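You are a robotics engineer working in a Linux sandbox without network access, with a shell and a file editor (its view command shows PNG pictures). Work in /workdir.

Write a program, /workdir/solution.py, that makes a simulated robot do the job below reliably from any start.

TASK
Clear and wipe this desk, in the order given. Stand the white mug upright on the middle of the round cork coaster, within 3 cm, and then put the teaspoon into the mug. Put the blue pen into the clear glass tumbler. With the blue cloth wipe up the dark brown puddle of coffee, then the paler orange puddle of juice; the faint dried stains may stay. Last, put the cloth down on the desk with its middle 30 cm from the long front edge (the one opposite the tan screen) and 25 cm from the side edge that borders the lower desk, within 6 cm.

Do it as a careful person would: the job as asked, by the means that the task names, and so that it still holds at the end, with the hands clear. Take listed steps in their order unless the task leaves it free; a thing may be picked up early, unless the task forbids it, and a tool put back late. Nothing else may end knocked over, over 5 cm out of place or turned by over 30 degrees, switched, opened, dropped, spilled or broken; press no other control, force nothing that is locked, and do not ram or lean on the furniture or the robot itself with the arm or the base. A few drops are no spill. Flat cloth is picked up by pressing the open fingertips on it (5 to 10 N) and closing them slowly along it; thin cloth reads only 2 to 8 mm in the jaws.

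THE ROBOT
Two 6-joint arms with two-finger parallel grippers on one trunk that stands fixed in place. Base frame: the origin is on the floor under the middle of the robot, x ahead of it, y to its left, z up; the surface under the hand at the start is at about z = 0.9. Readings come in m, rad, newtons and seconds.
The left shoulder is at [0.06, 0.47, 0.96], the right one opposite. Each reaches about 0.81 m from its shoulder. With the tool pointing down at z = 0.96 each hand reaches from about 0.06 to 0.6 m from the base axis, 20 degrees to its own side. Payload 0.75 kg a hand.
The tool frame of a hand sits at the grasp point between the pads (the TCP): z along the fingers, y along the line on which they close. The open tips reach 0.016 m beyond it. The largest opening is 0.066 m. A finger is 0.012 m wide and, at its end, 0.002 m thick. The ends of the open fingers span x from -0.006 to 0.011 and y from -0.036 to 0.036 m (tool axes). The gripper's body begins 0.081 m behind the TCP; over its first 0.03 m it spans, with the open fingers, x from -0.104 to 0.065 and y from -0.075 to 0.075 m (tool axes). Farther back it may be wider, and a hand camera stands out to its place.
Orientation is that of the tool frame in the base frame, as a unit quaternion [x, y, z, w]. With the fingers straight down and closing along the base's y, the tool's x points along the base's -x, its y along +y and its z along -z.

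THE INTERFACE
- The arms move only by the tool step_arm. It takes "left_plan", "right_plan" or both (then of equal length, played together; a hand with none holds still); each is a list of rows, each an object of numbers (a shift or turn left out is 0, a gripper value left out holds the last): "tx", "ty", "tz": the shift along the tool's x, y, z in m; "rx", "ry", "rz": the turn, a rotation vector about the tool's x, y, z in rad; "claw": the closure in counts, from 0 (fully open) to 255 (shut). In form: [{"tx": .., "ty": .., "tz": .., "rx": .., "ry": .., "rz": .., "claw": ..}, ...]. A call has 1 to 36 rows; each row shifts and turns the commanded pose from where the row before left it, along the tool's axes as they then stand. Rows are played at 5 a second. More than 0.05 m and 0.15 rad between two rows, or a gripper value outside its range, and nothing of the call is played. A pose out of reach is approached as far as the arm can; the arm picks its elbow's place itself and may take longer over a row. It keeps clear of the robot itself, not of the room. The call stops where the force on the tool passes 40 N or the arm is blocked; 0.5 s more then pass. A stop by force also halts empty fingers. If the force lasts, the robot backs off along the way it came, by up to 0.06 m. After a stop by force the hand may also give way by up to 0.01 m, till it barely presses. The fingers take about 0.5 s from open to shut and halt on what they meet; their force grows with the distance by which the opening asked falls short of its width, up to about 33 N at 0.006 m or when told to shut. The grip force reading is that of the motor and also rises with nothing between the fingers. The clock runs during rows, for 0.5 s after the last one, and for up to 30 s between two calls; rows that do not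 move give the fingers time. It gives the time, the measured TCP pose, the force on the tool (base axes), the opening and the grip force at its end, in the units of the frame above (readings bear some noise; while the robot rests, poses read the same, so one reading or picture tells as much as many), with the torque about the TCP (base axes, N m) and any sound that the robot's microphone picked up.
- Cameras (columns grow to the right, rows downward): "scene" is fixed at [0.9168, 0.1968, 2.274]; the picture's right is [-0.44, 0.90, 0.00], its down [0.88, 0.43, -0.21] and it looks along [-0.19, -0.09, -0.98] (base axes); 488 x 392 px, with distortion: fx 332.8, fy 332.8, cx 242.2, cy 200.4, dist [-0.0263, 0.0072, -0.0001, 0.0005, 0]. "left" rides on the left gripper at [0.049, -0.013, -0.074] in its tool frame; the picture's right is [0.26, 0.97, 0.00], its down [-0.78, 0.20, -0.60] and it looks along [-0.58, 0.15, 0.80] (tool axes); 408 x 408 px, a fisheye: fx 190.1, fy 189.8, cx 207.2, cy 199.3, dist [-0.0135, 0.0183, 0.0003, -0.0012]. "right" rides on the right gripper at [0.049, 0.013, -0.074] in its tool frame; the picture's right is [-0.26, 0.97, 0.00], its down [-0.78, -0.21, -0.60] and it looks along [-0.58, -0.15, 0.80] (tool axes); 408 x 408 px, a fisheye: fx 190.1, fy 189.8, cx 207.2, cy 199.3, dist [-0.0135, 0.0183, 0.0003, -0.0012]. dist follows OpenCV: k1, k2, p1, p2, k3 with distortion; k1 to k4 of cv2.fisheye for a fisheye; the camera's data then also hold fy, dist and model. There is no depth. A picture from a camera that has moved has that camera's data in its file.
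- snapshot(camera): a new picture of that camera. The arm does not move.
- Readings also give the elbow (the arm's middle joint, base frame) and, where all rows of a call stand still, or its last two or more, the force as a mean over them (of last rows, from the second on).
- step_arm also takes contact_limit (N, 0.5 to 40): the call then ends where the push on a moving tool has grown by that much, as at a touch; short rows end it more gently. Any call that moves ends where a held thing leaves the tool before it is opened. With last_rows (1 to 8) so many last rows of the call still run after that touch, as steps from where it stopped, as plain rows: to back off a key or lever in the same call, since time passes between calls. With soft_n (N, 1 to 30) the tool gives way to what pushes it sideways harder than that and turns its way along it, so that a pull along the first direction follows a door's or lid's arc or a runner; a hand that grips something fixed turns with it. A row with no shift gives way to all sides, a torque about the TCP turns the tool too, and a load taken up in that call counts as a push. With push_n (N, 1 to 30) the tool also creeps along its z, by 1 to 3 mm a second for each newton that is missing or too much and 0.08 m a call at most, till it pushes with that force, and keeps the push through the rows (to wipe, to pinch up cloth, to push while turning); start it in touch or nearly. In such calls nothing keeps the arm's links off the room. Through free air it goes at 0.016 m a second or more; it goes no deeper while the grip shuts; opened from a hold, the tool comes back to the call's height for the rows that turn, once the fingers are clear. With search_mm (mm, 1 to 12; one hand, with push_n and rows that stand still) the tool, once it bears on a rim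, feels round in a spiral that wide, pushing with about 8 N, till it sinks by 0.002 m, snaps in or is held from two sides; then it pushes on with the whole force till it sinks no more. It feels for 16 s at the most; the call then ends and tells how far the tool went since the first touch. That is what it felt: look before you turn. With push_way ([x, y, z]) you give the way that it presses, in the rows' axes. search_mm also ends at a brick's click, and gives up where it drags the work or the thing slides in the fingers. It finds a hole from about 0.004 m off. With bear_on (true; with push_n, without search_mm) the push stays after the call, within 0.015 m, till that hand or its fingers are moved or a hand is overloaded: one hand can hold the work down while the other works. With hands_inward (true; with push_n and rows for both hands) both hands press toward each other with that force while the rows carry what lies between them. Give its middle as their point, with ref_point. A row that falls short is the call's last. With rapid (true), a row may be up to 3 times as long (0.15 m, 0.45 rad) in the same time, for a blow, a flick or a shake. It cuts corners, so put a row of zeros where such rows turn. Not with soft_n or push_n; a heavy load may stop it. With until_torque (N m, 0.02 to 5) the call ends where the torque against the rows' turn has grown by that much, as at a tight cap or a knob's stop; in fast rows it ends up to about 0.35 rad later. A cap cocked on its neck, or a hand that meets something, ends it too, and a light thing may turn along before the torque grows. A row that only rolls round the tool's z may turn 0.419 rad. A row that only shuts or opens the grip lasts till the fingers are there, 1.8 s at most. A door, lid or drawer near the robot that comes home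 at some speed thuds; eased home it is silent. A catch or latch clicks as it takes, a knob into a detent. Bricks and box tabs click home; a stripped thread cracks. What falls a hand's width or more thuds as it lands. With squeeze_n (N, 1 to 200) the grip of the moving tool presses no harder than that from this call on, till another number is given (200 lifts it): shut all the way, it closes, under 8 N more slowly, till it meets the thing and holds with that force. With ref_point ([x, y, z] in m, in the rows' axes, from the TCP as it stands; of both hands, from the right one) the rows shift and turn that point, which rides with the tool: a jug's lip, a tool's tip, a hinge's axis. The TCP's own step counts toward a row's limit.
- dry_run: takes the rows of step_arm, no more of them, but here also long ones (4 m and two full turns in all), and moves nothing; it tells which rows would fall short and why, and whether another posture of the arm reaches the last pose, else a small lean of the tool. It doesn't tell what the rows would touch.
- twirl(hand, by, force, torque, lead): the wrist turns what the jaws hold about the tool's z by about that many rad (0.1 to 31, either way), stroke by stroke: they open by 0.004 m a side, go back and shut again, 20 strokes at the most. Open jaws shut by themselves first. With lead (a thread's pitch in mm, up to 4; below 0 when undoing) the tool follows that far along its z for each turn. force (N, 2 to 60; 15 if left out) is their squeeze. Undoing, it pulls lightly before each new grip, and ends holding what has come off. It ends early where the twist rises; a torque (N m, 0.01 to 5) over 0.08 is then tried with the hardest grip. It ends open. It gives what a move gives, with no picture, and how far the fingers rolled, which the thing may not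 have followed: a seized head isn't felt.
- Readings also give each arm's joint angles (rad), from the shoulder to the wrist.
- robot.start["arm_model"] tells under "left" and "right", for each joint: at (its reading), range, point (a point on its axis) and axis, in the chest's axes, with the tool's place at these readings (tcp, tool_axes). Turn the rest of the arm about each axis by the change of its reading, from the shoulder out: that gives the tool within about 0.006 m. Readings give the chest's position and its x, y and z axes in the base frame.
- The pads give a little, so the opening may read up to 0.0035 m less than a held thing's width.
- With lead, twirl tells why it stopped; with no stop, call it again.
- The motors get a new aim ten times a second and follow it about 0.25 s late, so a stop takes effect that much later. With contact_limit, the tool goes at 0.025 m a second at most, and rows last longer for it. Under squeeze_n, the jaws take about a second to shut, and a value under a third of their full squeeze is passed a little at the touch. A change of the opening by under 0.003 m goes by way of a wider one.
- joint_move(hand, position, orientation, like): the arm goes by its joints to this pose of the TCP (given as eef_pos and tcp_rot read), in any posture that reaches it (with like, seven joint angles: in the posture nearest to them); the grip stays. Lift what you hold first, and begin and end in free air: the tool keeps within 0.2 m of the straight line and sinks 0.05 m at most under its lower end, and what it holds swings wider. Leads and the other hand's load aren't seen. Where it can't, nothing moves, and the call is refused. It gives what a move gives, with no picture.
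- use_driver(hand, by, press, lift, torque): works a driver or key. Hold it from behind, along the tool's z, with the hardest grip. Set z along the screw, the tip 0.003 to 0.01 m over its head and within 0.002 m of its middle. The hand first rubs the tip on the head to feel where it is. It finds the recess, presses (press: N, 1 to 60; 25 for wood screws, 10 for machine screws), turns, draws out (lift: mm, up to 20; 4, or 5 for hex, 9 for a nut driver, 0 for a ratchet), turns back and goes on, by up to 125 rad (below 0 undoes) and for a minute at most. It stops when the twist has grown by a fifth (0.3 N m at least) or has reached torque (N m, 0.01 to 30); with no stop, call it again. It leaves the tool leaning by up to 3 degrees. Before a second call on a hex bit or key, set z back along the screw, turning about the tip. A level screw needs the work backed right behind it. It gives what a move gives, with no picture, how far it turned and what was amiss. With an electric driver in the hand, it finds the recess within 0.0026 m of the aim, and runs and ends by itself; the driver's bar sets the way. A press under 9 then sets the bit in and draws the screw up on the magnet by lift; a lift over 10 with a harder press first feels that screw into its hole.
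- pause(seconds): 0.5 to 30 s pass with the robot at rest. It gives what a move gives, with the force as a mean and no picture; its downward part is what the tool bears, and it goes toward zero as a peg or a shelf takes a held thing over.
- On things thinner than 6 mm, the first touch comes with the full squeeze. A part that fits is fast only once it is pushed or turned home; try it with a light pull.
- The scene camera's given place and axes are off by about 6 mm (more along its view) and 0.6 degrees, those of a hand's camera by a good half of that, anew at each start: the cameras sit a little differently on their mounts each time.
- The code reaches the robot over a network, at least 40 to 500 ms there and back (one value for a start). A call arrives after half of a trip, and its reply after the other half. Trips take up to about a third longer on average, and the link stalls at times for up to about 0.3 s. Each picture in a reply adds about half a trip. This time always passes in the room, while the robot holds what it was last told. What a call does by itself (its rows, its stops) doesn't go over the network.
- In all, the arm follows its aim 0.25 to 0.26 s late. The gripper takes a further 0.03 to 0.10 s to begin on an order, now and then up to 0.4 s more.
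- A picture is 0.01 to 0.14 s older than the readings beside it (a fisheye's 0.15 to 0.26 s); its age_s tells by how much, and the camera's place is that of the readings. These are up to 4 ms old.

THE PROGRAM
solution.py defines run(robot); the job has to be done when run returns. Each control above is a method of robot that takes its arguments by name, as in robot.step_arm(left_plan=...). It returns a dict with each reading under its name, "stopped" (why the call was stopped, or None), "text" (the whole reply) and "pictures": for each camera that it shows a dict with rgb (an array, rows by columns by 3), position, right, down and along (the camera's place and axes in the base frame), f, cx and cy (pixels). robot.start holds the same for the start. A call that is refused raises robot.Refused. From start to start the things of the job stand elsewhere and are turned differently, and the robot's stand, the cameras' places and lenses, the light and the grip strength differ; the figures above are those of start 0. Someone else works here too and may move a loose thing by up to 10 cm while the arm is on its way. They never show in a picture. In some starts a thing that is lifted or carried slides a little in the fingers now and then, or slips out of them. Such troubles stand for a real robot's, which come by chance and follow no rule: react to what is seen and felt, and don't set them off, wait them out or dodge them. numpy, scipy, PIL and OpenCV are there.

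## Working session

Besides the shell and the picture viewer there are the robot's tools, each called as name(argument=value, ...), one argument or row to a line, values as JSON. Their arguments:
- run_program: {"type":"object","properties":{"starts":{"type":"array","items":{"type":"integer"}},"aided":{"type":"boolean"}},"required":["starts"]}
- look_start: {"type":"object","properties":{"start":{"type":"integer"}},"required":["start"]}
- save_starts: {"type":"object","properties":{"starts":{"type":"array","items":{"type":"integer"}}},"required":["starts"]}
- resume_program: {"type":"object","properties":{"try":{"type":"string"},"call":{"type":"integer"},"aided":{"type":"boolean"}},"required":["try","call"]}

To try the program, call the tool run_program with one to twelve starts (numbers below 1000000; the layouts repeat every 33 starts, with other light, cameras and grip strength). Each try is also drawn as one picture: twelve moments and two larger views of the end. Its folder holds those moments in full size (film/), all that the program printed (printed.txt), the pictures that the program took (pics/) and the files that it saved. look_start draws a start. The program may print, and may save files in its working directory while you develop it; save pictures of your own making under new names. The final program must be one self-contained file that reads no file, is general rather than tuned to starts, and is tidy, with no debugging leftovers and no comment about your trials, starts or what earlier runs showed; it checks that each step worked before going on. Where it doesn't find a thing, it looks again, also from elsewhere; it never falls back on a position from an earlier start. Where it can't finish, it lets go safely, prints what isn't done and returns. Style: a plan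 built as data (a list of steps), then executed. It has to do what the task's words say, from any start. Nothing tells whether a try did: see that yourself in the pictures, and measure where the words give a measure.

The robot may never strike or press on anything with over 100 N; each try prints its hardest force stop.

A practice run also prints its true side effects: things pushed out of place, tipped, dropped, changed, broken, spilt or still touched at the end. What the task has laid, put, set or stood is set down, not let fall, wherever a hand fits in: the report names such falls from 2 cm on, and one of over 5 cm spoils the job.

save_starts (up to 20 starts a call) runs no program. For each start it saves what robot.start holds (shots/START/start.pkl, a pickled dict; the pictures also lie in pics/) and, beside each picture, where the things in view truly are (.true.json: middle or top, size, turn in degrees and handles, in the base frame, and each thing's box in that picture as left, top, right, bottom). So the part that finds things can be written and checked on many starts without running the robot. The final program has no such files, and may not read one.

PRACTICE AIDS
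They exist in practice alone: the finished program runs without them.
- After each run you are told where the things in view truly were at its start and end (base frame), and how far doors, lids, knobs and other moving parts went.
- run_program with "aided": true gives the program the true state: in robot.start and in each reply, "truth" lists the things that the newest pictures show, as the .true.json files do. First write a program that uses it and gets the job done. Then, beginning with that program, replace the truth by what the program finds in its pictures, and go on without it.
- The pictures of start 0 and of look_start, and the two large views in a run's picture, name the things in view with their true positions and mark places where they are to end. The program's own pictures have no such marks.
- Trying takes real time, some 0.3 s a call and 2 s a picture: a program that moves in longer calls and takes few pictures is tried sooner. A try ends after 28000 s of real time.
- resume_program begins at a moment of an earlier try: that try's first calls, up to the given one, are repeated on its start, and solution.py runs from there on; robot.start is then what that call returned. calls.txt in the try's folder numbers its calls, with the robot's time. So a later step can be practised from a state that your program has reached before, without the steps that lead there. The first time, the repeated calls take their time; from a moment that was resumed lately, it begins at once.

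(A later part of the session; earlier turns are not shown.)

```bash
cd /workdir && cat src/e_find.py
```

```text
# ---------------------------------------------------------------------------------------------
# Finding the things
# ---------------------------------------------------------------------------------------------
@dataclass
class Thing:
    """`angle` points to a mug's handle, a spoon's bowl or a pen's tip, or along a cloth."""
    xy: np.ndarray
    angle: float = 0.0
    score: float = 0.0
    outline: np.ndarray = field(default_factory=lambda: np.zeros((0, 2)))
    area: float = 0.0
    base: float = DESK_Z
    filled: bool = False

    def ends(self):
        half = heading(self.angle) * STICK_LENGTH / 2
        return self.xy - half, self.xy + half


def ramp(value, zero, one):
    return np.clip((value - zero) / (one - zero), 0, 1)


def climb(score, start, steps, rounds=4):
    """Pattern search for the nearest maximum of a score."""
    here, steps = np.array(start, float), np.diag(steps).astype(float)
    best = score(here)
    for _ in range(rounds):
        for _ in range(12):
            tries = np.vstack([here + steps, here - steps])
            values = [score(t) for t in tries]
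            if max(values) <= best:
                break
            here, best = tries[int(np.argmax(values))], max(values)
        steps /= 2
    return here, best


def spread(image, kernel):
    """Weighted mean of an image under a kernel, at every cell."""
    return cv2.filter2D(image.astype(np.float32), -1, (kernel / kernel.sum()).astype(np.float32),
                        borderType=cv2.BORDER_CONSTANT)


def ring(grid, inner, outer):
    reach = int(outer / grid.cell) + 1
    radius = np.hypot(*np.mgrid[-reach:reach + 1, -reach:reach + 1]) * grid.cell
    return ramp(radius, inner - grid.cell, inner) * ramp(radius, outer + grid.cell, outer)


def cup_points(thing, radius=MUG_RADIUS, handle=False):
    rim = thing.xy + radius * circle(16)
    if handle:
        rim = thing.xy + np.array([[r, s] for r in (0.035, 0.078) for s in (-0.008, 0.008)]) @ \
            np.array([heading(thing.angle), leftward(heading(thing.angle))])
    return np.vstack([at_height(rim, thing.base + 0.015 * handle), at_height(rim, thing.base + MUG_HEIGHT)])


def cup_room(cup):
    """Points around a cup and whatever may lean in it."""
    return np.vstack([cup_points(cup), at_height(cup.xy + 0.055 * circle(12), cup.base + STICK_LENGTH)])


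def on_coaster(view, mug):
    """Where a mug that the view shows stands, given that the coaster raises it."""
    rim, base = view.project(at_height(mug.xy, mug.base + MUG_HEIGHT)), DESK_Z + COASTER_HEIGHT
    return replace(mug, xy=view.on_plane(rim, base + MUG_HEIGHT), base=base)


class Survey:
    """Looks for things in one picture, over the desk or only near where a thing was. What has been
    found is blotted out, so that it is not taken for something else."""

    def __init__(self, view, desk, near=None):
        self.view, self.desk, self.base = view, desk, near.base if near else DESK_Z
        if near is None:
            corners = desk.place(np.array([-0.06, -0.06, 1.05, 1.05]),
                                 np.array([-0.06, 0.6, -0.06, 0.6]))
            self.grid = Grid(corners.min(0), corners.max(0), 0.0025)
        else:
            self.grid = Grid.around(near.xy, 0.19, 0.002)
        self.inset = desk.inset(self.grid.xy)
        self.tone, self.seen = view.top(self.grid)
        self.taken, self.wet = np.zeros((2, *view.seen.shape), np.uint8)
        self.cover, self.vacant = None, self.inset > 0
        self.on_desk = morph(desk.inset(view.on_plane()) > 0.002, cv2.MORPH_ERODE, 2)

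    def cells(self, metres):
        return metres / self.grid.cell

    def blot(self, points, margin=0.006):
        self.taken |= morph(self.view.outline_of(points), cv2.MORPH_DILATE,
                            min(margin / self.view.grain(points.mean(0)), 12))

    def blot_thing(self, name, thing):
        if name in ("mug", "tumbler"):
            self.blot(cup_points(thing), 0.002)
            self.vacant &= self.grid.distance(thing.xy) > 0.07
            if thing.filled:
                self.blot(cup_room(thing))
            if name == "mug":
                self.blot(cup_points(thing, handle=True), 0.005)
                self.cover = thing if thing.base > DESK_Z else on_coaster(self.view, thing)
        elif name in ("pen", "spoon"):
            self.blot(at_height(thing.ends(), DESK_Z + 0.005), 0.011)
            if name == "spoon":
                bowl = thing.xy + 0.048 * heading(thing.angle)
                self.blot(at_height(bowl + 0.018 * circle(8), DESK_Z + 0.005))
        else:
            self.blot(at_height(thing.outline, DESK_Z + 0.003), 0.012 if name == "cloth" else 0.006)
            if name == "cloth":
                self.vacant &= ~morph(self.grid.fill(thing.outline), cv2.MORPH_DILATE, self.cells(0.02))
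            if name in PUDDLES:
                self.wet |= self.view.outline_of(at_height(thing.xy + 1.3 * (thing.outline - thing.xy), DESK_Z))

    def free(self, z=DESK_Z):
        """Cells of that level which show and are not blotted out."""
        taken, seen = self.view.top(self.grid, z, self.taken)
        return seen & (taken < 0.5)

    def usable(self):
        """Pixels that show a part of the desk that is not blotted out."""
        return (self.on_desk & self.view.seen & (self.taken == 0)).astype(np.float32)

    def patches(self, mask):
        """The connected patches of a mask, with their bays filled, as things; the largest first."""
        found = []
        for contour in cv2.findContours(mask.astype(np.uint8), cv2.RETR_EXTERNAL,
                                        cv2.CHAIN_APPROX_NONE)[0]:
            filled = cv2.fillConvexPoly(np.zeros(mask.shape, np.uint8), cv2.convexHull(contour), 1)
            contour = cv2.findContours(filled, cv2.RETR_EXTERNAL, cv2.CHAIN_APPROX_NONE)[0][0]
            m = cv2.moments(contour)
            if m["m00"] > 0:
                centre = self.grid.low + np.array([m["m10"], m["m01"]]) / m["m00"] * self.grid.cell
                angle = 0.5 * np.arctan2(2 * m["mu11"], m["mu20"] - m["mu02"])
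                found.append(Thing(centre, angle, 1.0, self.grid.low + contour[:, 0] * self.grid.cell,
                                   m["m00"] * self.grid.cell ** 2))
        return sorted(found, key=lambda thing: -thing.area)

    def detail(self):
        """The picture's fine marks: its tone less the tone of the surroundings."""
        spot = at_height(self.grid.xy.mean((0, 1)), DESK_Z)
        size = 2 * int(np.clip(0.022 / self.view.grain(spot), 3, 30)) + 1
        coded = np.clip(self.view.tone * (100, 200, 200) + 128, 0, 255).astype(np.uint8)
        wide = np.clip((cv2.medianBlur(coded, size) - 128.0) / (100, 200, 200),
                       (-0.35, -0.04, -0.04), (0.2, 0.04, 0.04))
        return (self.view.tone - wide).astype(np.float32)

    def cloth(self):
        blue = self.seen & (self.tone[..., 1] < -0.5) & (self.inset > -0.05)
        blue = morph(blue, cv2.MORPH_CLOSE, self.cells(0.004))
        blue &= morph(blue | ~self.seen, cv2.MORPH_OPEN, self.cells(0.011))
        found = self.patches(blue)
        return found[0] if found and found[0].area > 0.0015 else None

    def coaster(self):
        return self.bare_coaster() or (self.cover and self.covered_coaster(self.cover))

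    def covered_coaster(self, mug):
        """The disc that best explains the cork which shows around a mug's foot."""
        grid, level = Grid.around(mug.xy, 0.115, 0.0015), DESK_Z + COASTER_HEIGHT - 0.001
        china = self.view.outline_of(cup_points(mug)) | self.view.outline_of(cup_points(mug, handle=True))
        beside = self.view.seen & self.on_desk & (china == 0) & (self.wet == 0)
        cork = ramp(self.view.tone[..., 1], 0.04, 0.2) * ramp(self.view.tone[..., 0], -1.2, -0.9)
        votes, _ = self.view.top(grid, level, (cork - 0.3) * beside)
        area = spread(votes, ring(grid, 0, COASTER_RADIUS - 0.001)) * np.pi * COASTER_RADIUS ** 2
        xy, best = grid.peak(area * (grid.distance(mug.xy) < 0.06))
        return Thing(xy, 0.0, best * 1e3, xy + COASTER_RADIUS * circle(32)) if best > 4e-5 else None

    def bare_coaster(self):
        cork = ramp(self.view.tone[..., 1], 0.15, 0.35) * ramp(self.view.tone[..., 0], -0.65, -0.45)
        level = DESK_Z + COASTER_HEIGHT
        cork, usable = (cork * self.usable()).astype(np.float32), self.usable()
        flat, free = (self.view.top(self.grid, level, image)[0] for image in (cork, usable))
        kernel = ring(self.grid, 0.02, 0.048)
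        xy, fill = self.grid.peak(spread(flat, kernel) / (spread(free, kernel) + 0.2) * (self.inset > 0.02))
        if fill < 0.4:
            return None
        spokes = circle(48)[:, None] * np.array([-0.004, -0.002, 0.002, 0.004])[:, None]

        def border(xy):
            points = at_height(xy + COASTER_RADIUS * circle(48)[:, None] + spokes, level - 0.002)
            drop = np.maximum(self.view.at(points, cork)[0] @ (0.5, 0.5, -0.5, -0.5), 0)
            shown = self.view.at(points, usable)[0][:, 1:].min(1)
            return (drop * shown).sum() / (shown.sum() + 10)

        starts = xy + np.vstack([[0, 0], 0.008 * circle(8), 0.016 * circle(12)])
        xy, score = climb(border, max(starts, key=border), (0.004, 0.004))
        return Thing(xy, 0.0, score, xy + COASTER_RADIUS * circle(32)) if score > 0.2 else None

    def puddles(self):
        """The coffee and the juice; either may be None."""
        wet = self.free() & (self.tone[..., 1] > 0.42) & (self.inset > 0.004)
        found = dict.fromkeys(PUDDLES)
        for patch in self.patches(morph(wet, cv2.MORPH_CLOSE, self.cells(0.006))):
            inside = wet & (self.grid.distance(patch.xy) < 0.02)
            if patch.area > 4e-4 and inside.any():
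                name = "coffee" if np.median(self.tone[inside, 0]) < -0.7 else "juice"
                found[name] = found[name] or patch
        return found

    def mug(self):
        view, free = self.view, (self.view.seen & (self.taken == 0)).astype(np.float32)
        light, warmth = view.tone[..., 0], view.tone[..., 1]
        white = (ramp(warmth, -0.015, -0.07) * ramp(warmth, -0.5, -0.35) * ramp(light, -0.6, -0.35)).astype(np.float32)
        shade = ramp(light, 0.1, -0.4) * ramp(warmth, -0.5, -0.35)

        def share(image, inner, outer, unseen):
            """The mean over what shows of a ring at the rim's level; what is hidden tends to `unseen`."""
            shown, total = (spread(view.top(self.grid, self.base + MUG_HEIGHT, layer)[0], ring(self.grid, inner, outer))
                            for layer in (free, image * free))
            return (total + 0.15 * unseen) / (shown + 0.15)

        rough = (share(white, 0.034, 0.038, 0) - 0.6 * share(white, 0.045, 0.051, 0)) * \
            share(shade, 0, 0.03, 0.5) * self.vacant
        fits = []
        for _ in range(6):
            xy, fill = self.grid.peak(rough)
            near = self.grid.distance(xy) < 0.04
            if fill > 0.04:
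                starts = self.grid.xy[::2, ::2][(near & (rough > 0.6 * fill))[::2, ::2]]
                xy, score = climb(self.rim_match, max([xy, *starts], key=self.rim_match), (0.002, 0.002), 3)
                fits.append(Thing(xy, 0.0, score * np.sqrt(fill), base=self.base))
            rough = rough * ~near
        mug = max(fits, key=lambda fit: fit.score, default=None)
        return replace(mug, angle=self.handle(mug.xy)) if mug and mug.score > 0.09 else None

    def rim_match(self, xy):
        """How well the picture shows a mug's pale, thin rim around this spot."""
        level = self.base + MUG_HEIGHT
        step = max(0.0045, 1.6 * self.view.grain(at_height(xy, level)))
        radii = MUG_RADIUS - MUG_WALL / 2 + np.array([-step, 0, step])
        tone, seen = self.view.at(at_height(xy + circle(48)[:, None] * radii[:, None], level))
        inner = np.clip(tone[:, 1, 0] - tone[:, 0, 0], -0.1, 0.2)
        outer = np.clip(tone[:, 1, 0] - tone[:, 2, 0] + tone[:, 2, 1] - tone[:, 1, 1], -0.1, 0.2)
        pale = ramp(tone[:, 1, 0], -0.6, -0.3) * ramp(np.abs(tone[:, 1, 1] + 0.15), 0.25, 0.15)
        shown = seen.all(1)
        return (shown * pale * (inner + outer + 2 * np.minimum(inner, outer))).sum() / (0.6 * shown.sum() + 9.6)

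    def handle(self, xy):
        """The direction in which a mug's handle stands out: a pale strip with duller ground on
        both sides, or else hidden behind the body."""
        view, loop = self.view, np.array([[0.05, 0.079], [0.057, 0.079], [0.064, 0.075], [0.07, 0.066], [0.073, 0.055]])
        flat = xy + circle(72)[:, None] * loop[:, :1]
        points = at_height(flat, self.base) + loop[:, 1:] * UP
        across = np.cross(at_height(circle(72), 0), unit(points.mean((0, 1)) - view.pose.p))
        across *= (0.009 + view.grain(points[0, 0])) / np.linalg.norm(across, axis=1, keepdims=True)
        tone, seen = view.at(points + np.array([0, 1, -1])[:, None, None, None] * across[:, None])
        pale = np.clip(tone[..., 0], -0.25, 0.3) - 3 * np.clip(tone[..., 1], -0.12, 0.02)
        strip = np.clip(pale[0] - 0.75 * pale[1:].max(0) - 0.25 * pale[1:].min(0), -0.1, 0.35)
        behind = (view.at(points, self.view.outline_of(cup_points(Thing(xy, base=self.base))))[0] > 0.5) & \
            (circle(72) @ unit(view.pose.p[:2] - xy) < -0.3)[:, None]
        total = np.where(behind | ~seen.all(0), 0.05, strip * ramp(tone[0, ..., 1], -0.35, -0.25)).mean(1)
        return float(wrap(np.argmax(total + 0.5 * (np.roll(total, 1) + np.roll(total, -1))) * np.pi / 36))

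    def tumbler(self):
        view, level = self.view, DESK_Z + GLASS_HEIGHT
        marks = ramp(-self.detail()[..., 0], 0.02, 0.12).astype(np.float32)
        usable = self.usable()

        def ring_score(z, radius):
            dark, use = (view.top(self.grid, z, image)[0] for image in (marks * usable, usable))
            means = [spread(dark, k) / (spread(use, k) + 0.2) for k in
                     (ring(self.grid, r - 0.0008, r + 0.0008) for r in radius + np.array([-0.008, 0, 0.008]))]
            return means[1] - 0.5 * (means[0] + means[2])

        rough = ring_score(level, GLASS_RADIUS - 0.001) + 0.5 * ring_score(DESK_Z + 0.012, 0.027)
        xy, score = self.grid.peak(rough * self.vacant)
        if score < 0.25:
            return None
        soft = blur(marks * usable, 0.7)
        rim = (GLASS_RADIUS - 0.001) * circle(64)
        xy, _ = climb(lambda xy: view.at(at_height(xy + rim, level), soft)[0].mean(), xy, (0.001, 0.001), 2)
        return Thing(xy, 0.0, score)

    def stick(self, parts, least):
        """The best match of a long thing, given as (image, weight, points along and across it)."""
        level, usable = DESK_Z + 0.005, self.usable()
        parts = [((image * usable).astype(np.float32), weight, points) for image, weight, points in parts]
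        maps = [blur(self.view.top(self.grid, level, image)[0], self.cells(0.0015)) for image, _, _ in parts]

        def turned(points, angle):
            return points @ np.array([heading(angle), leftward(heading(angle))])

        def match(state):
            return sum(weight * self.view.at(at_height(state[:2] + turned(points, state[2]), level),
                                             image)[0].mean() for image, weight, points in parts)

        marked = (blur(maps[0], self.cells(0.008)) * (self.inset > 0))[::2, ::2]
        centres = self.grid.xy[::2, ::2].reshape(-1, 2)[np.argsort(marked, axis=None)[-700:]]
        peaks = []
        for angle in np.radians(np.arange(0, 360, 5)):
            total = sum(weight * sample(flat, self.grid.index(centres[:, None] + turned(points, angle))).mean(1)
                        for flat, (_, weight, points) in zip(maps, parts))
            peaks.append((total.max(), *centres[total.argmax()], angle))
        fits = [climb(match, peak[1:], (0.003, 0.003, 0.04), 3) for peak in sorted(peaks)[-4:]]
        state, score = max(fits, key=lambda fit: fit[1])
        return Thing(state[:2], float(wrap(state[2])), score) if score > least else None

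    def pen(self):
        light, warmth = self.view.tone[..., 0], self.view.tone[..., 1]
        blue, dark = ramp(warmth, -0.15, -0.6), ramp(light, -0.2, -0.8)
        return self.stick([(blue, 0.6, strip(-0.066, 0.018, 0.002)), (dark, 0.5, strip(-0.066, 0.06, 0.002)),
                           (blue, -0.15, strip(0.03, 0.06, 0.002)),
                           (np.maximum(blue, dark), -0.8, np.vstack([
                               strip(-0.06, 0.06, 0.015), strip(-0.086, -0.078, 0.002),
                               strip(0.074, 0.082, 0.002)]))], 0.25)

    def spoon(self):
        light, warmth, _ = np.moveaxis(self.detail(), -1, 0)
        steel = ramp(np.hypot(light / 0.3, np.minimum(warmth, 0) / 0.12), 0.15, 1.0) * \
            ramp(np.abs(warmth), 0.45, 0.25)
        bowl = np.vstack([circle(12) * (0.017, 0.01), circle(6) * (0.008, 0.005)]) + (0.048, 0)
        around = np.vstack([strip(-0.07, 0.014, 0.014), strip(-0.086, -0.078, 0.002),
                            (circle(16) * (0.031, 0.023) + (0.048, 0))[np.r_[0:7, 10:16]]])
        return self.stick([(steel, 0.6, strip(-0.067, 0.026, 0.0015)), (steel, 0.4, bowl),
                           (steel, -1.0, around)], 0.3)


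def strip(start, end, half_width):
    return np.array([[s, w] for s in np.arange(start, end + 1e-6, 0.004) for w in (-half_width, half_width)])


def change_at(before, after, cup):
    """By how much (in square metres of a plain mark) a cup's inside and the space above it differ
    between two pictures of the fixed camera."""
    region = after.outline_of(cup_room(cup)) & before.seen & after.seen
    change = blur(after.tone[..., 0] - before.tone[..., 0], 0.6)
    return float((ramp(np.abs(change - blur(change, 3)), 0.06, 0.2) * region).sum()) * after.grain(at_height(cup.xy, 1)) ** 2


def mug_edges(eye):
    """The curves along which a mug shows edges to an eye, in the mug's axes. The near lip comes
    first, and each runs with the china on the same side."""
    toward, width = bearing(eye), np.arccos(min(MUG_RADIUS / norm(eye[:2]), 0.9))
    near = heading(toward + width * np.linspace(-1, 1, 14)).T
    far = -heading(toward + (np.pi - width) * np.linspace(-1, 1, 14)).T
    left, right = (np.linspace(at_height(MUG_RADIUS * near[i], 0.01), at_height(MUG_RADIUS * near[i], MUG_HEIGHT - 0.002), 14)
                   for i in (0, -1))
    lip = at_height((MUG_RADIUS - 0.0035 * (eye[2] > MUG_HEIGHT)) * near, MUG_HEIGHT)
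    return np.array([lip[::-1], at_height(MUG_RADIUS * near, 0.006), left[::-1], right,
                     at_height(MUG_RADIUS * far, MUG_HEIGHT - 0.002)])


def held_mug(view, tool, expected):
    """The pose of a mug in the hand whose camera took the picture; None if it does not show.
    From the expected pose it may have slid, and swung about the pinch."""
    pinch, seen = tool.apply((0.004, 0, 0.004)), view.seen.astype(np.float32)
    light, warmth = view.tone[..., 0], view.tone[..., 1]
    china = blur(ramp(warmth, 0.08, 0.0) * ramp(warmth, -0.45, -0.3) * ramp(light, -1.1, -0.7), 1)

    def posed(state):
        R = rotation(state[2:])
        return Pose(pinch + R @ (expected.p - pinch) + state[0] * UP + state[1] * tool.R[:, 1], R @ expected.R)

    def match(slopes, state):
        pose = posed(state)
        uv = view.project(pose.apply(mug_edges(pose.inverse().apply(view.pose.p))))
        along = np.gradient(uv, axis=1)
        length = np.linalg.norm(along, axis=-1) + 1e-9
        along /= length[..., None]
        inward, slope = along[..., ::-1] * (1, -1), sample(slopes, uv).reshape(*uv.shape, 2)
        across, lengthwise = (np.linalg.norm((way[..., None] * slope).sum(-2), axis=-1) for way in (inward, along))
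        weight = np.vstack([2 * length[:1], (length * sample(seen, uv))[1:]])
        edge = (across - 1.5 * lengthwise).clip(0) / (across + 1) * sample(china, uv + 4 * inward)
        return (weight * edge).sum() / (weight.sum() + 100) - 0.015 * norm(state / (0.015, 0.005, 0.2, 0.2, 0.2)) ** 2

    coarse, fine = (partial(match, gain * np.dstack(np.gradient(blur(view.tone[..., :2] * (1, 1.5), sigma), axis=(1, 0))))
                    for sigma, gain in ((3.0, 200), (1.2, 100)))
    starts = np.random.default_rng(0).normal((-0.003, 0, 0, 0, 0), (0.01, 0.002, 0.1, 0.1, 0.2), (1500, 5))
    steps = np.array([0.003, 0.002, 0.04, 0.04, 0.06])
    fits = [climb(fine, climb(coarse, start, steps, 2)[0], steps / 3, 2) for start in sorted(starts, key=coarse)[-10:]]
    state, score = max(fits, key=lambda fit: fit[1])
    return posed(state) if score > 0.22 else None


SOUGHT = ("cloth", "mug", "coaster", "puddles", "pen", "tumbler", "spoon")


def find_things(view, desk, names=SOUGHT, known=None, near=None):
    """The things of these names that a picture shows, beside those that are known."""
    survey, things = Survey(view, desk, near), {}
    for name, thing in (known or {}).items():
        survey.blot_thing(name, thing)
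    for name in names:
        found = getattr(survey, name)()
        for key, thing in (found if name == "puddles" else {name: found}).items():
            if thing is not None:
                things[key] = thing
                survey.blot_thing(key, thing)
    mug, coaster = things.get("mug"), things.get("coaster") or (known or {}).get("coaster")
    if mug and coaster and norm(mug.xy - coaster.xy) < COASTER_RADIUS:
        things["mug"] = on_coaster(view, mug)
    return things
```

```bash
cd /workdir && cat src/i_grips.py src/h_room.py
```

```text
# ---------------------------------------------------------------------------------------------
# Choosing grips
# ---------------------------------------------------------------------------------------------
MUG_GAP, STICK_GAP = 0.04, 0.04
GRIP_FROM_END = 0.024
CUP_FLOOR = 0.008
EASY, AWKWARD, HOPELESS = 2.2, 3.6, 9.5
STICK_TILTS = tuple(np.radians([-12, 0, 12, 25, 38, 48]))
FINGER_ENDS = finger_points(0.01)
GLASS_LOAD = np.vstack([at_height(GLASS_RADIUS * circle(8), z) for z in (0, MUG_HEIGHT)])
MUG_LOAD = np.vstack([GLASS_LOAD, [0.078, 0, 0.04]])
STICK_LOAD = np.linspace((-STICK_LENGTH / 2, 0, 0), (STICK_LENGTH / 2, 0, 0), 6)


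@dataclass
class Grip:
    """A way to take a thing: the tool's pose, the thing's pose there and in the tool, and the
    tool's poses on the way to where it lets go. A cup is carried `lift` over the desk.
    A stick's grip serves to "insert" it into its cup, to "relay" it to a spot from which that is
    easy, or only to "nudge" it."""
    side: str
    grasp: Pose
    origin: Pose
    held: Pose
    gap: float
    cost: float
    delivery: tuple = ()
    lift: float = 0.0
    purpose: str = "insert"

    @property
    def rest(self):
        """The tool's pose at which the held thing rests where it was taken."""
        return self.origin @ self.held.inverse()


def strain(room, side, poses, gap, load=None, heavy=False):
    """How awkward these tool poses are for an arm; infinite where one cannot be taken."""
    postures = []
    for pose in poses:
        q = joints_for(side, pose)
        if q is None or not within_limits(q, 0.05) or (postures and np.abs(q - postures[-1]).max() > 1.2):
            return np.inf
        postures.append(q)
    clear = min(room.clearance(side, q, gap, load, touching=True) for q in postures)
    q = np.array(postures)
    awkward = 1.5 * ramp(q[:, 2], 0.9, 0.31) ** 2 + ramp(q[:, 4], 0.6, 0.08) ** 2 + \
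        0.5 * ramp(q[:, 4], 1.95, 2.17) + 0.25 * np.abs(q[:, 3]) + 0.04 * np.abs(q[:, 5]) + \
        4 * heavy * ramp(q[:, 2], 0.95, 0.5) ** 2
    return np.inf if clear < 0.008 else awkward.max() + 2 * ramp(clear, 0.03, 0.008) ** 2


def backed_off(pose, back=0.03, up=0.04):
    return pose.moved(up * UP - back * pose.R[:, 2])


def raised(side, pose, up):
    """The pose so much higher, and drawn in as far as it takes to spare a long arm more stretch."""
    wrist = pose.p - HAND * pose.R[:, 2] - SHOULDER[side]
    most = np.sqrt(max(norm(wrist), 0.565) ** 2 - (wrist[2] + up) ** 2)
    return pose.moved(at_height(unit(wrist[:2]) * min(most - norm(wrist[:2]), 0), up))


def cheapest(grips, deliver):
    """The grip that costs least together with its delivery, or None."""
    best = None
    for grip in sorted((grip for grip in grips if np.isfinite(grip.cost)), key=lambda grip: grip.cost):
        if best and grip.cost >= best.cost:
            break
        cost, delivery = deliver(grip)
        if grip.cost + cost < (best.cost if best else np.inf):
            best = replace(grip, cost=grip.cost + cost, delivery=delivery)
    return best


def upright(thing):
    return Pose(at_height(thing.xy, thing.base), about_z(thing.angle))


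def rim_grips(room, side, mug):
    """Pinches of the rim, with one finger inside, away from the handle. The more the fingers lean,
    the less deep they fit in and the more the mug's weight twists it about them. The lift is so
    small that a mug which slips lands on its foot."""
    for spot, way, tilt, roll in product(np.radians(np.arange(60, 301, 15)), (1, -1),
                                         np.radians([0, 15, 25, 33, 41, 49, 56]), (0, np.pi)):
        R, depth = tool_axes(spot + way * np.pi / 2, tilt, roll), 0.03 - 0.007 * ramp(tilt, 0.6, 1.0)
        pinch = at_height((MUG_RADIUS - MUG_WALL / 2) * heading(spot), MUG_HEIGHT - depth / 2)
        on_mug = Pose(pinch - R @ (0.004, 0, TIP - depth / 2 / np.cos(tilt / 1.5)), R)
        grasp, held = upright(mug) @ on_mug, Pose(np.zeros(3), about_z(-way * 0.26 * tilt ** 2)) @ on_mug.inverse()
        cost = 0.3 * tilt + tilt ** 3 + 0.1 * roll + 0.6 * ramp(abs(wrap(spot)), 1.9, 1.0)
        cost += strain(room, side, (backed_off(grasp), grasp), MUG_GAP, heavy=True)
        yield Grip(side, grasp, upright(mug), held, MUG_GAP, cost, lift=0.018 + 0.005 * ramp(tilt, 0.5, 1.0))


def stand_on(room, grip, coaster):
    """The cost and the tool's poses for standing the gripped mug on the coaster, with its handle
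    out of the cloth's way."""
    options, now = [], bearing(grip.origin.R[:, 0])
    inward = unit(SHOULDER[grip.side][:2] - coaster.xy)
    for turn, short in product(np.radians(np.arange(-75, 76, 15)), (0, 0.006, 0.012)):
        handle = heading(now + turn)
        mug = Thing(coaster.xy - 0.005 * handle + short * inward, now + turn, base=DESK_Z + COASTER_HEIGHT)
        down = upright(mug) @ grip.held.inverse()
        poses = (raised(grip.side, down, grip.lift - COASTER_HEIGHT), down)
        cost = 0.2 * abs(turn) + 4000 * short ** 2 + ramp(norm(mug.xy + 0.07 * handle - room.desk.cloth_place), 0.12, 0.04)
        options.append((cost + strain(room, grip.side, (backed_off(down), *poses), MUG_GAP,
                                      grip.held.apply(MUG_LOAD), heavy=True), poses))
    return min(options, key=lambda option: option[0])


def fingertips_at(spot, R):
    """The tool's pose with these axes and the ends of the fingers on the desk at that spot."""
    pose = Pose(at_height(spot, DESK_Z + 0.005) - R @ (0.004, 0, TIP - 0.005), R)
    return pose.moved((DESK_Z - pose.apply(FINGER_ENDS)[:, 2].min()) * UP)


def stick_grip(room, side, stick, reverse, from_end, tilt, roll, skew=0.0):
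    """A grip of a lying stick, so far from its trailing end. Jaws set askew turn it as they shut."""
    ahead, behind = stick.angle + np.pi * reverse, STICK_LENGTH / 2 - from_end
    R = tool_axes(ahead + skew, tilt, roll)
    spot = at_height(stick.xy - behind * heading(ahead), DESK_Z + 0.005)
    grasp = fingertips_at(spot, R)
    taken = Pose(spot + at_height(behind * heading(ahead + skew), 0), about_z(ahead + skew))
    gap = STICK_GAP + (FULL_GAP - STICK_GAP) * ramp(abs(skew), 0.1, 0.7)
    cost = 0.3 * abs(tilt) + 3 * skew ** 2 + ramp(from_end, 0.02, 0.008)
    return Grip(side, grasp, taken, grasp.inverse() @ taken, gap,
                cost + strain(room, side, (backed_off(grasp), grasp), gap))


def insert_into(room, grip, cup):
    """The cost and the tool's poses for standing the gripped stick in a cup: over it and in it."""
    options, toward = [], bearing(cup.xy - SHOULDER[grip.side][:2])
    for swing, lean, flip in product(np.radians(np.arange(-80, 81, 16)), np.radians([0, -10, 10, -19, 19]),
                                     (0, np.pi)):
        R = about_z(toward + swing) @ about_y(np.pi / 2 - lean) @ about_x(flip)
        way, middle = R[:, 0] / -R[2, 0], at_height(cup.xy, cup.base + 0.06)
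        poses = tuple(Pose(middle + way * (middle[2] - z) - R[:, 0] * STICK_LENGTH / 2, R) @ grip.held.inverse()
                      for z in (cup.base + MUG_HEIGHT + 0.02, cup.base + CUP_FLOOR))
        options.append((8 * lean ** 2 + strain(room, grip.side, (*poses, backed_off(poses[1], 0.05, 0.02)),
                                               0.03), poses))
    return min(options, key=lambda option: option[0])


def plan_mug(room, mug, coaster):
    return cheapest([grip for side in SHOULDER for grip in rim_grips(room, side, mug)],
                    lambda grip: stand_on(room, grip, coaster))


def plan_shift(room, tumbler, places):
    """The best grip for standing the tumbler, unturned, at one of these (cost, place)."""
    def deliver(grip):
        options = []
        for cost, xy in places:
            down = grip.rest.moved(at_height(xy - tumbler.xy, 0))
            poses = raised(grip.side, down, grip.lift), down
            options.append((cost + strain(room, grip.side, (backed_off(down), *poses), MUG_GAP,
                                          grip.held.apply(GLASS_LOAD), heavy=True), poses))
        return min(options, key=lambda option: option[0])

    return cheapest([replace(grip, lift=0.01) for side in SHOULDER for grip in rim_grips(room, side, tumbler)], deliver)


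def places_aside(desk, things, name):
    """Free places, with their costs, where the tumbler is less in the way of a stick than now.
    The room near the mug is best left for laying the stick down."""
    shoulder = min(SHOULDER.values(), key=lambda shoulder: norm(shoulder[:2] - things[name].xy))[:2]

    def hindrance(xy):
        return 20 * max(0.16 - min(to_segment(xy, shoulder, end) for end in things[name].ends()), 0)

    now, room, places = things["tumbler"].xy, Room(desk, things, ("tumbler",)), []
    for xy in now + np.vstack([reach * circle(24) for reach in (0.1, 0.14, 0.18, 0.22)]):
        if desk.inset(xy) > 0.06 and room.gaps(at_height([xy], DESK_Z + 0.005))[0] > 0.075 and \
                hindrance(xy) < hindrance(now) - 0.5:
            places.append((hindrance(xy) + 3 * norm(xy - now) + 2 * ramp(norm(xy - things["mug"].xy), 0.35, 0.15), xy))
    return places


def plan_stick(room, later, stick, cup, either_way, spots):
    """The best grip for getting a stick into a cup, at once or by way of one of the free spots.
    `later` is the room as it will be when the stick is put in."""
    @cache
    def insertion(side, tilt, roll):
        return insert_into(later, stick_grip(later, side, stick, 0, GRIP_FROM_END, tilt, roll), cup)

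    def complete(lying, side, reverse, tilt, roll, skew=0.0):
        grip = stick_grip(later, side, lying, reverse, GRIP_FROM_END, tilt, roll, skew)
        cost, delivery = insertion(side, tilt, roll) if np.isfinite(grip.cost) else (0, ())
        return replace(grip, cost=grip.cost + cost, delivery=delivery)

    def cost_of(grip):
        return grip.cost

    ways = (0, 1) if either_way else (0,)
    direct = min((complete(stick, *choice) for choice in product(
        SHOULDER, ways, STICK_TILTS, (0, np.pi), np.radians([0, -15, 15, -30, 30]))), key=cost_of)
    if later is not room and later.gaps(at_height(np.linspace(*stick.ends(), 8), DESK_Z + 0.005)).min() < 0.015:
        direct.cost = np.inf
    if direct.cost < EASY:
        return direct
    holds = sorted(product(SHOULDER, STICK_TILTS, (0, np.pi)), key=lambda hold: insertion(*hold)[0])
    holds = [hold for side in SHOULDER for hold in [h for h in holds if h[0] == side][:3]
             if np.isfinite(insertion(*hold)[0])]
    layings = sorted(((min((complete(lying, side, 0, tilt, roll).cost for side, tilt, roll in holds),
                           default=np.inf) + 2 * norm(lying.xy - stick.xy), i) for i, lying in enumerate(spots)))

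    def lay_down(grip):
        best, reverse = (np.inf, ()), grip.origin.R[:2, 0] @ heading(stick.angle) < 0
        for onward, i in layings:
            if onward >= min(best[0], direct.cost - 0.5):
                break
            for way in ways:
                down = Pose(at_height(spots[i].xy, DESK_Z + 0.005),
                            about_z(spots[i].angle + np.pi * (way + reverse))) @ grip.held.inverse()
                poses = (backed_off(down, 0.01, 0.03), down)
                best = min(best, (onward + 0.5 * strain(room, grip.side, poses, 0.03, grip.held.apply(STICK_LOAD)),
                                  poses), key=lambda option: option[0])
        return best

    def picks(lying, ends=(0.018, 0.04, 0.07), rolls=(0, np.pi), skews=(0, -12, 12, -24, 24)):
        return sorted((stick_grip(room, side, lying, reverse, from_end, *choice) for side, reverse, from_end, *choice
                       in product(SHOULDER, (0, 1), ends, STICK_TILTS[1:], rolls, np.radians(skews))
                       if either_way or not reverse or from_end > 0.06), key=cost_of)

    def prospect(lying):
        nearest = min(norm(end - shoulder[:2]) for end in lying.ends() for shoulder in SHOULDER.values())
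        cramped = ramp(room.gaps(at_height(lying.ends(), DESK_Z + 0.05)).min(), 0.12, 0.0)
        return min(picks(lying, (GRIP_FROM_END,), (0,), (0, -15, 15))[0].cost, 4) + 10 * nearest + cramped

    relay = cheapest(picks(stick)[:12], lay_down)
    if min(direct.cost, relay.cost if relay else np.inf) > AWKWARD and (nudge := plan_nudge(room, stick, prospect)):
        return nudge
    if relay and relay.cost < direct.cost + 1:
        return replace(relay, purpose="relay")
    return direct if np.isfinite(direct.cost) else None


def pushed(stick, at, shift):
    """Where a stick comes to lie when a point so far from its middle is pushed along."""
    spot, angle = stick.xy + at * heading(stick.angle), stick.angle
    for _ in range(8):
        angle += at * (shift / 8) @ leftward(heading(angle)) / (at ** 2 + STICK_LENGTH ** 2 / 12)
    return Thing(spot + shift - at * heading(angle), angle)


def plan_nudge(room, stick, prospect):
    """A stroke of the shut fingertips that brings a stick to lie where its prospect is better."""
    rng, strokes = np.random.default_rng(0), []
    edges = np.vstack(np.linspace(*np.split(FINGER_TIP, 2), 25))
    for _ in range(12000):
        side, sign = rng.choice(list(SHOULDER)), rng.choice((-1, 1))
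        at, slant, length, swing, tilt, roll = rng.uniform((-0.05, -0.7, 0.04, -0.5, 0.2, -1.2),
                                                           (0.05, 0.7, 0.09, 0.5, 0.95, 1.2))
        spot, push = stick.xy + at * heading(stick.angle), sign * leftward(heading(stick.angle))
        start = fingertips_at(spot, tool_axes(bearing(spot - SHOULDER[side][:2]) + swing, tilt, roll))
        near = start.apply(edges)
        start = start.moved(at_height(-push * (((near[near[:, 2] < DESK_Z + 0.01, :2] - spot) @ push).max() + 0.011), 0))
        shift = length * heading(bearing(push) + slant)
        finish, lying = start.moved(at_height(shift + 0.006 * push, 0)), pushed(stick, at, shift)
        cost = strain(room, side, (start, backed_off(start), finish, backed_off(finish, 0.0)), 0.0)
        if np.isfinite(cost) and room.desk.inset(np.array(lying.ends())).min() > 0.015 and \
                room.gaps(at_height(np.linspace(*lying.ends(), 8), DESK_Z + 0.005)).min() > 0.012:
            cost = 0.5 * cost + slant ** 2 + prospect(lying)
            strokes.append(Grip(side, start, start, Pose(np.zeros(3), np.eye(3)), 0.0, cost, (finish,), purpose="nudge"))
        if len(strokes) == 70:
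            break
    return min(strokes, key=lambda stroke: stroke.cost, default=None)


def free_spots(desk, things, name, vacated):
    """Places where a stick may be laid down: well on the desk, and away from the other things and
    from the tumbler's way back to the place that it has vacated."""
    keep_off = [(thing.outline, 0.03) for thing in things.values() if len(thing.outline)]
    keep_off += [(things[cup].xy[None], 0.1) for cup in ("mug", "tumbler") if cup in things]
    keep_off += [(np.linspace(vacated.xy, things["tumbler"].xy, 3), 0.1)] if vacated else []
    keep_off += [(np.linspace(*things[other].ends(), 8), 0.05) for other in ("pen", "spoon")
                 if other in things and other != name]
    spots = [Thing(desk.place(side, front), angle) for side, front, angle in product(
        np.arange(0.15, 0.9, 0.04), np.arange(0.04, 0.36, 0.04), np.radians(np.arange(0, 360, 20)))]
    return [spot for spot in spots if desk.inset(np.array(spot.ends())).min() > 0.025 and
            all(to_segment(points, *spot.ends()).min() > apart for points, apart in keep_off)]


# ---------------------------------------------------------------------------------------------
# Keeping clear of the room
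# ---------------------------------------------------------------------------------------------
BODY_POINTS = np.array([[x, y, z] for x, half_width, depths in (
    (-0.104, 0.025, (-0.09, -0.125)), (-0.065, 0.025, (-0.095, -0.13)), (-0.03, 0.072, (-0.078, -0.11)),
    (0.03, 0.072, (-0.078, -0.11)), (0.062, 0.022, (-0.068, -0.088)))
    for y in np.linspace(-half_width, half_width, 5) for z in depths])
LOOSE_HEIGHT = 0.15


def finger_points(gap):
    tip, root = np.split(FINGER_TIP, 2)
    shape = np.vstack([tip + share * (root - tip) for share in (0, 0.3, 0.65, 1)]) + (0, gap / 2, 0)
    return np.vstack([shape, shape * (1, -1, 1)])


class Room:
    """The desk's top, its two screens, and upright posts that stand for the things on it."""

    def __init__(self, desk, things, without=()):
        self.desk, posts = desk, [(9.0, 9.0, 0.0, 0.0)]
        for name, thing in things.items():
            if name in without:
                continue
            if name in ("mug", "tumbler"):
                posts.append((*thing.xy, MUG_RADIUS, MUG_HEIGHT))
                if thing.filled:
                    posts.append((*thing.xy, 0.06, LOOSE_HEIGHT))
            if name == "mug":
                posts.append((*(thing.xy + 0.06 * heading(thing.angle)), 0.018, 0.085))
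            elif name in ("pen", "spoon"):
                posts += [(*xy, 0.008, 0.012) for xy in np.linspace(*thing.ends(), 8)]
            elif name == "cloth":
                posts += [(*(xy + 0.02 * unit(thing.xy - xy)), 0.02, 0.03) for xy in thing.outline[::12]]
        self.posts = np.array(posts)

    def gaps(self, points):
        """How far points are from the screens and posts."""
        z = points[:, 2] - DESK_Z
        beside = np.linalg.norm(points[:, None, :2] - self.posts[:, :2], axis=-1) - self.posts[:, 2]
        above = z[:, None] - self.posts[:, 3]
        posts = np.where(np.minimum(beside, above) > 0, np.hypot(beside, above), np.maximum(beside, above))
        side, front = self.desk.measure(points[:, :2])
        divider = np.linalg.norm(np.maximum([np.abs(side + 0.03) - 0.035, 0.42 - front, z - 0.18], 0), axis=0)
        return np.min([posts.min(1), divider, 0.75 - front, np.maximum(0.97 - side, z - 0.3)], 0)

    def clearance(self, side, q, gap, load=None, touching=False):
        """The least distance of an arm from the room. `load` holds points in tool axes;
        with `touching`, the fingers and the load may come down to the desk's top."""
        elbow, wrist, tool = chain(side, q)
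        links = np.vstack([np.linspace(elbow, wrist, 7), tool.apply([(0, 0, -0.16)])])
        low = finger_points(gap) if load is None else np.vstack([finger_points(gap), load])
        points = np.vstack([links, tool.apply(BODY_POINTS), tool.apply(low)])
        heights = points[:, 2] - DESK_Z
        if touching:
            heights[-len(low):] = 1.0
        distances = np.minimum(self.gaps(points), heights)
        return float(min(distances[:len(links)].min() - 0.04, distances[len(links):].min()))

    def route(self, side, start, end, gap, load=None, margin=0.035):
        """Joint waypoints from one posture to another, arched as high as it takes."""
        shares = np.linspace(0, 1, 25)
        ends = [self.clearance(side, q, gap, load) for q in (start, end)]
        wanted = np.minimum(margin, np.minimum(ends[0] + 0.1 * shares, ends[1] + 0.1 * shares[::-1]) - 0.003)
        best, best_slack = None, -np.inf
        for arch in (0.0, 0.08, 0.16, 0.3, 0.45, 0.6):
            path = start + shares[:, None] * (end - start)
            path[:, 1] -= arch * np.sin(np.pi * shares).clip(0) ** 0.6
            slack = min(self.clearance(side, q, gap, load) - least for q, least in zip(path, wanted))
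            if slack >= 0:
                return path
            if slack > best_slack:
                best, best_slack = path, slack
        if best_slack < -0.5 * margin:
            raise Setback(f"no free way for the {side} arm")
        return best
```

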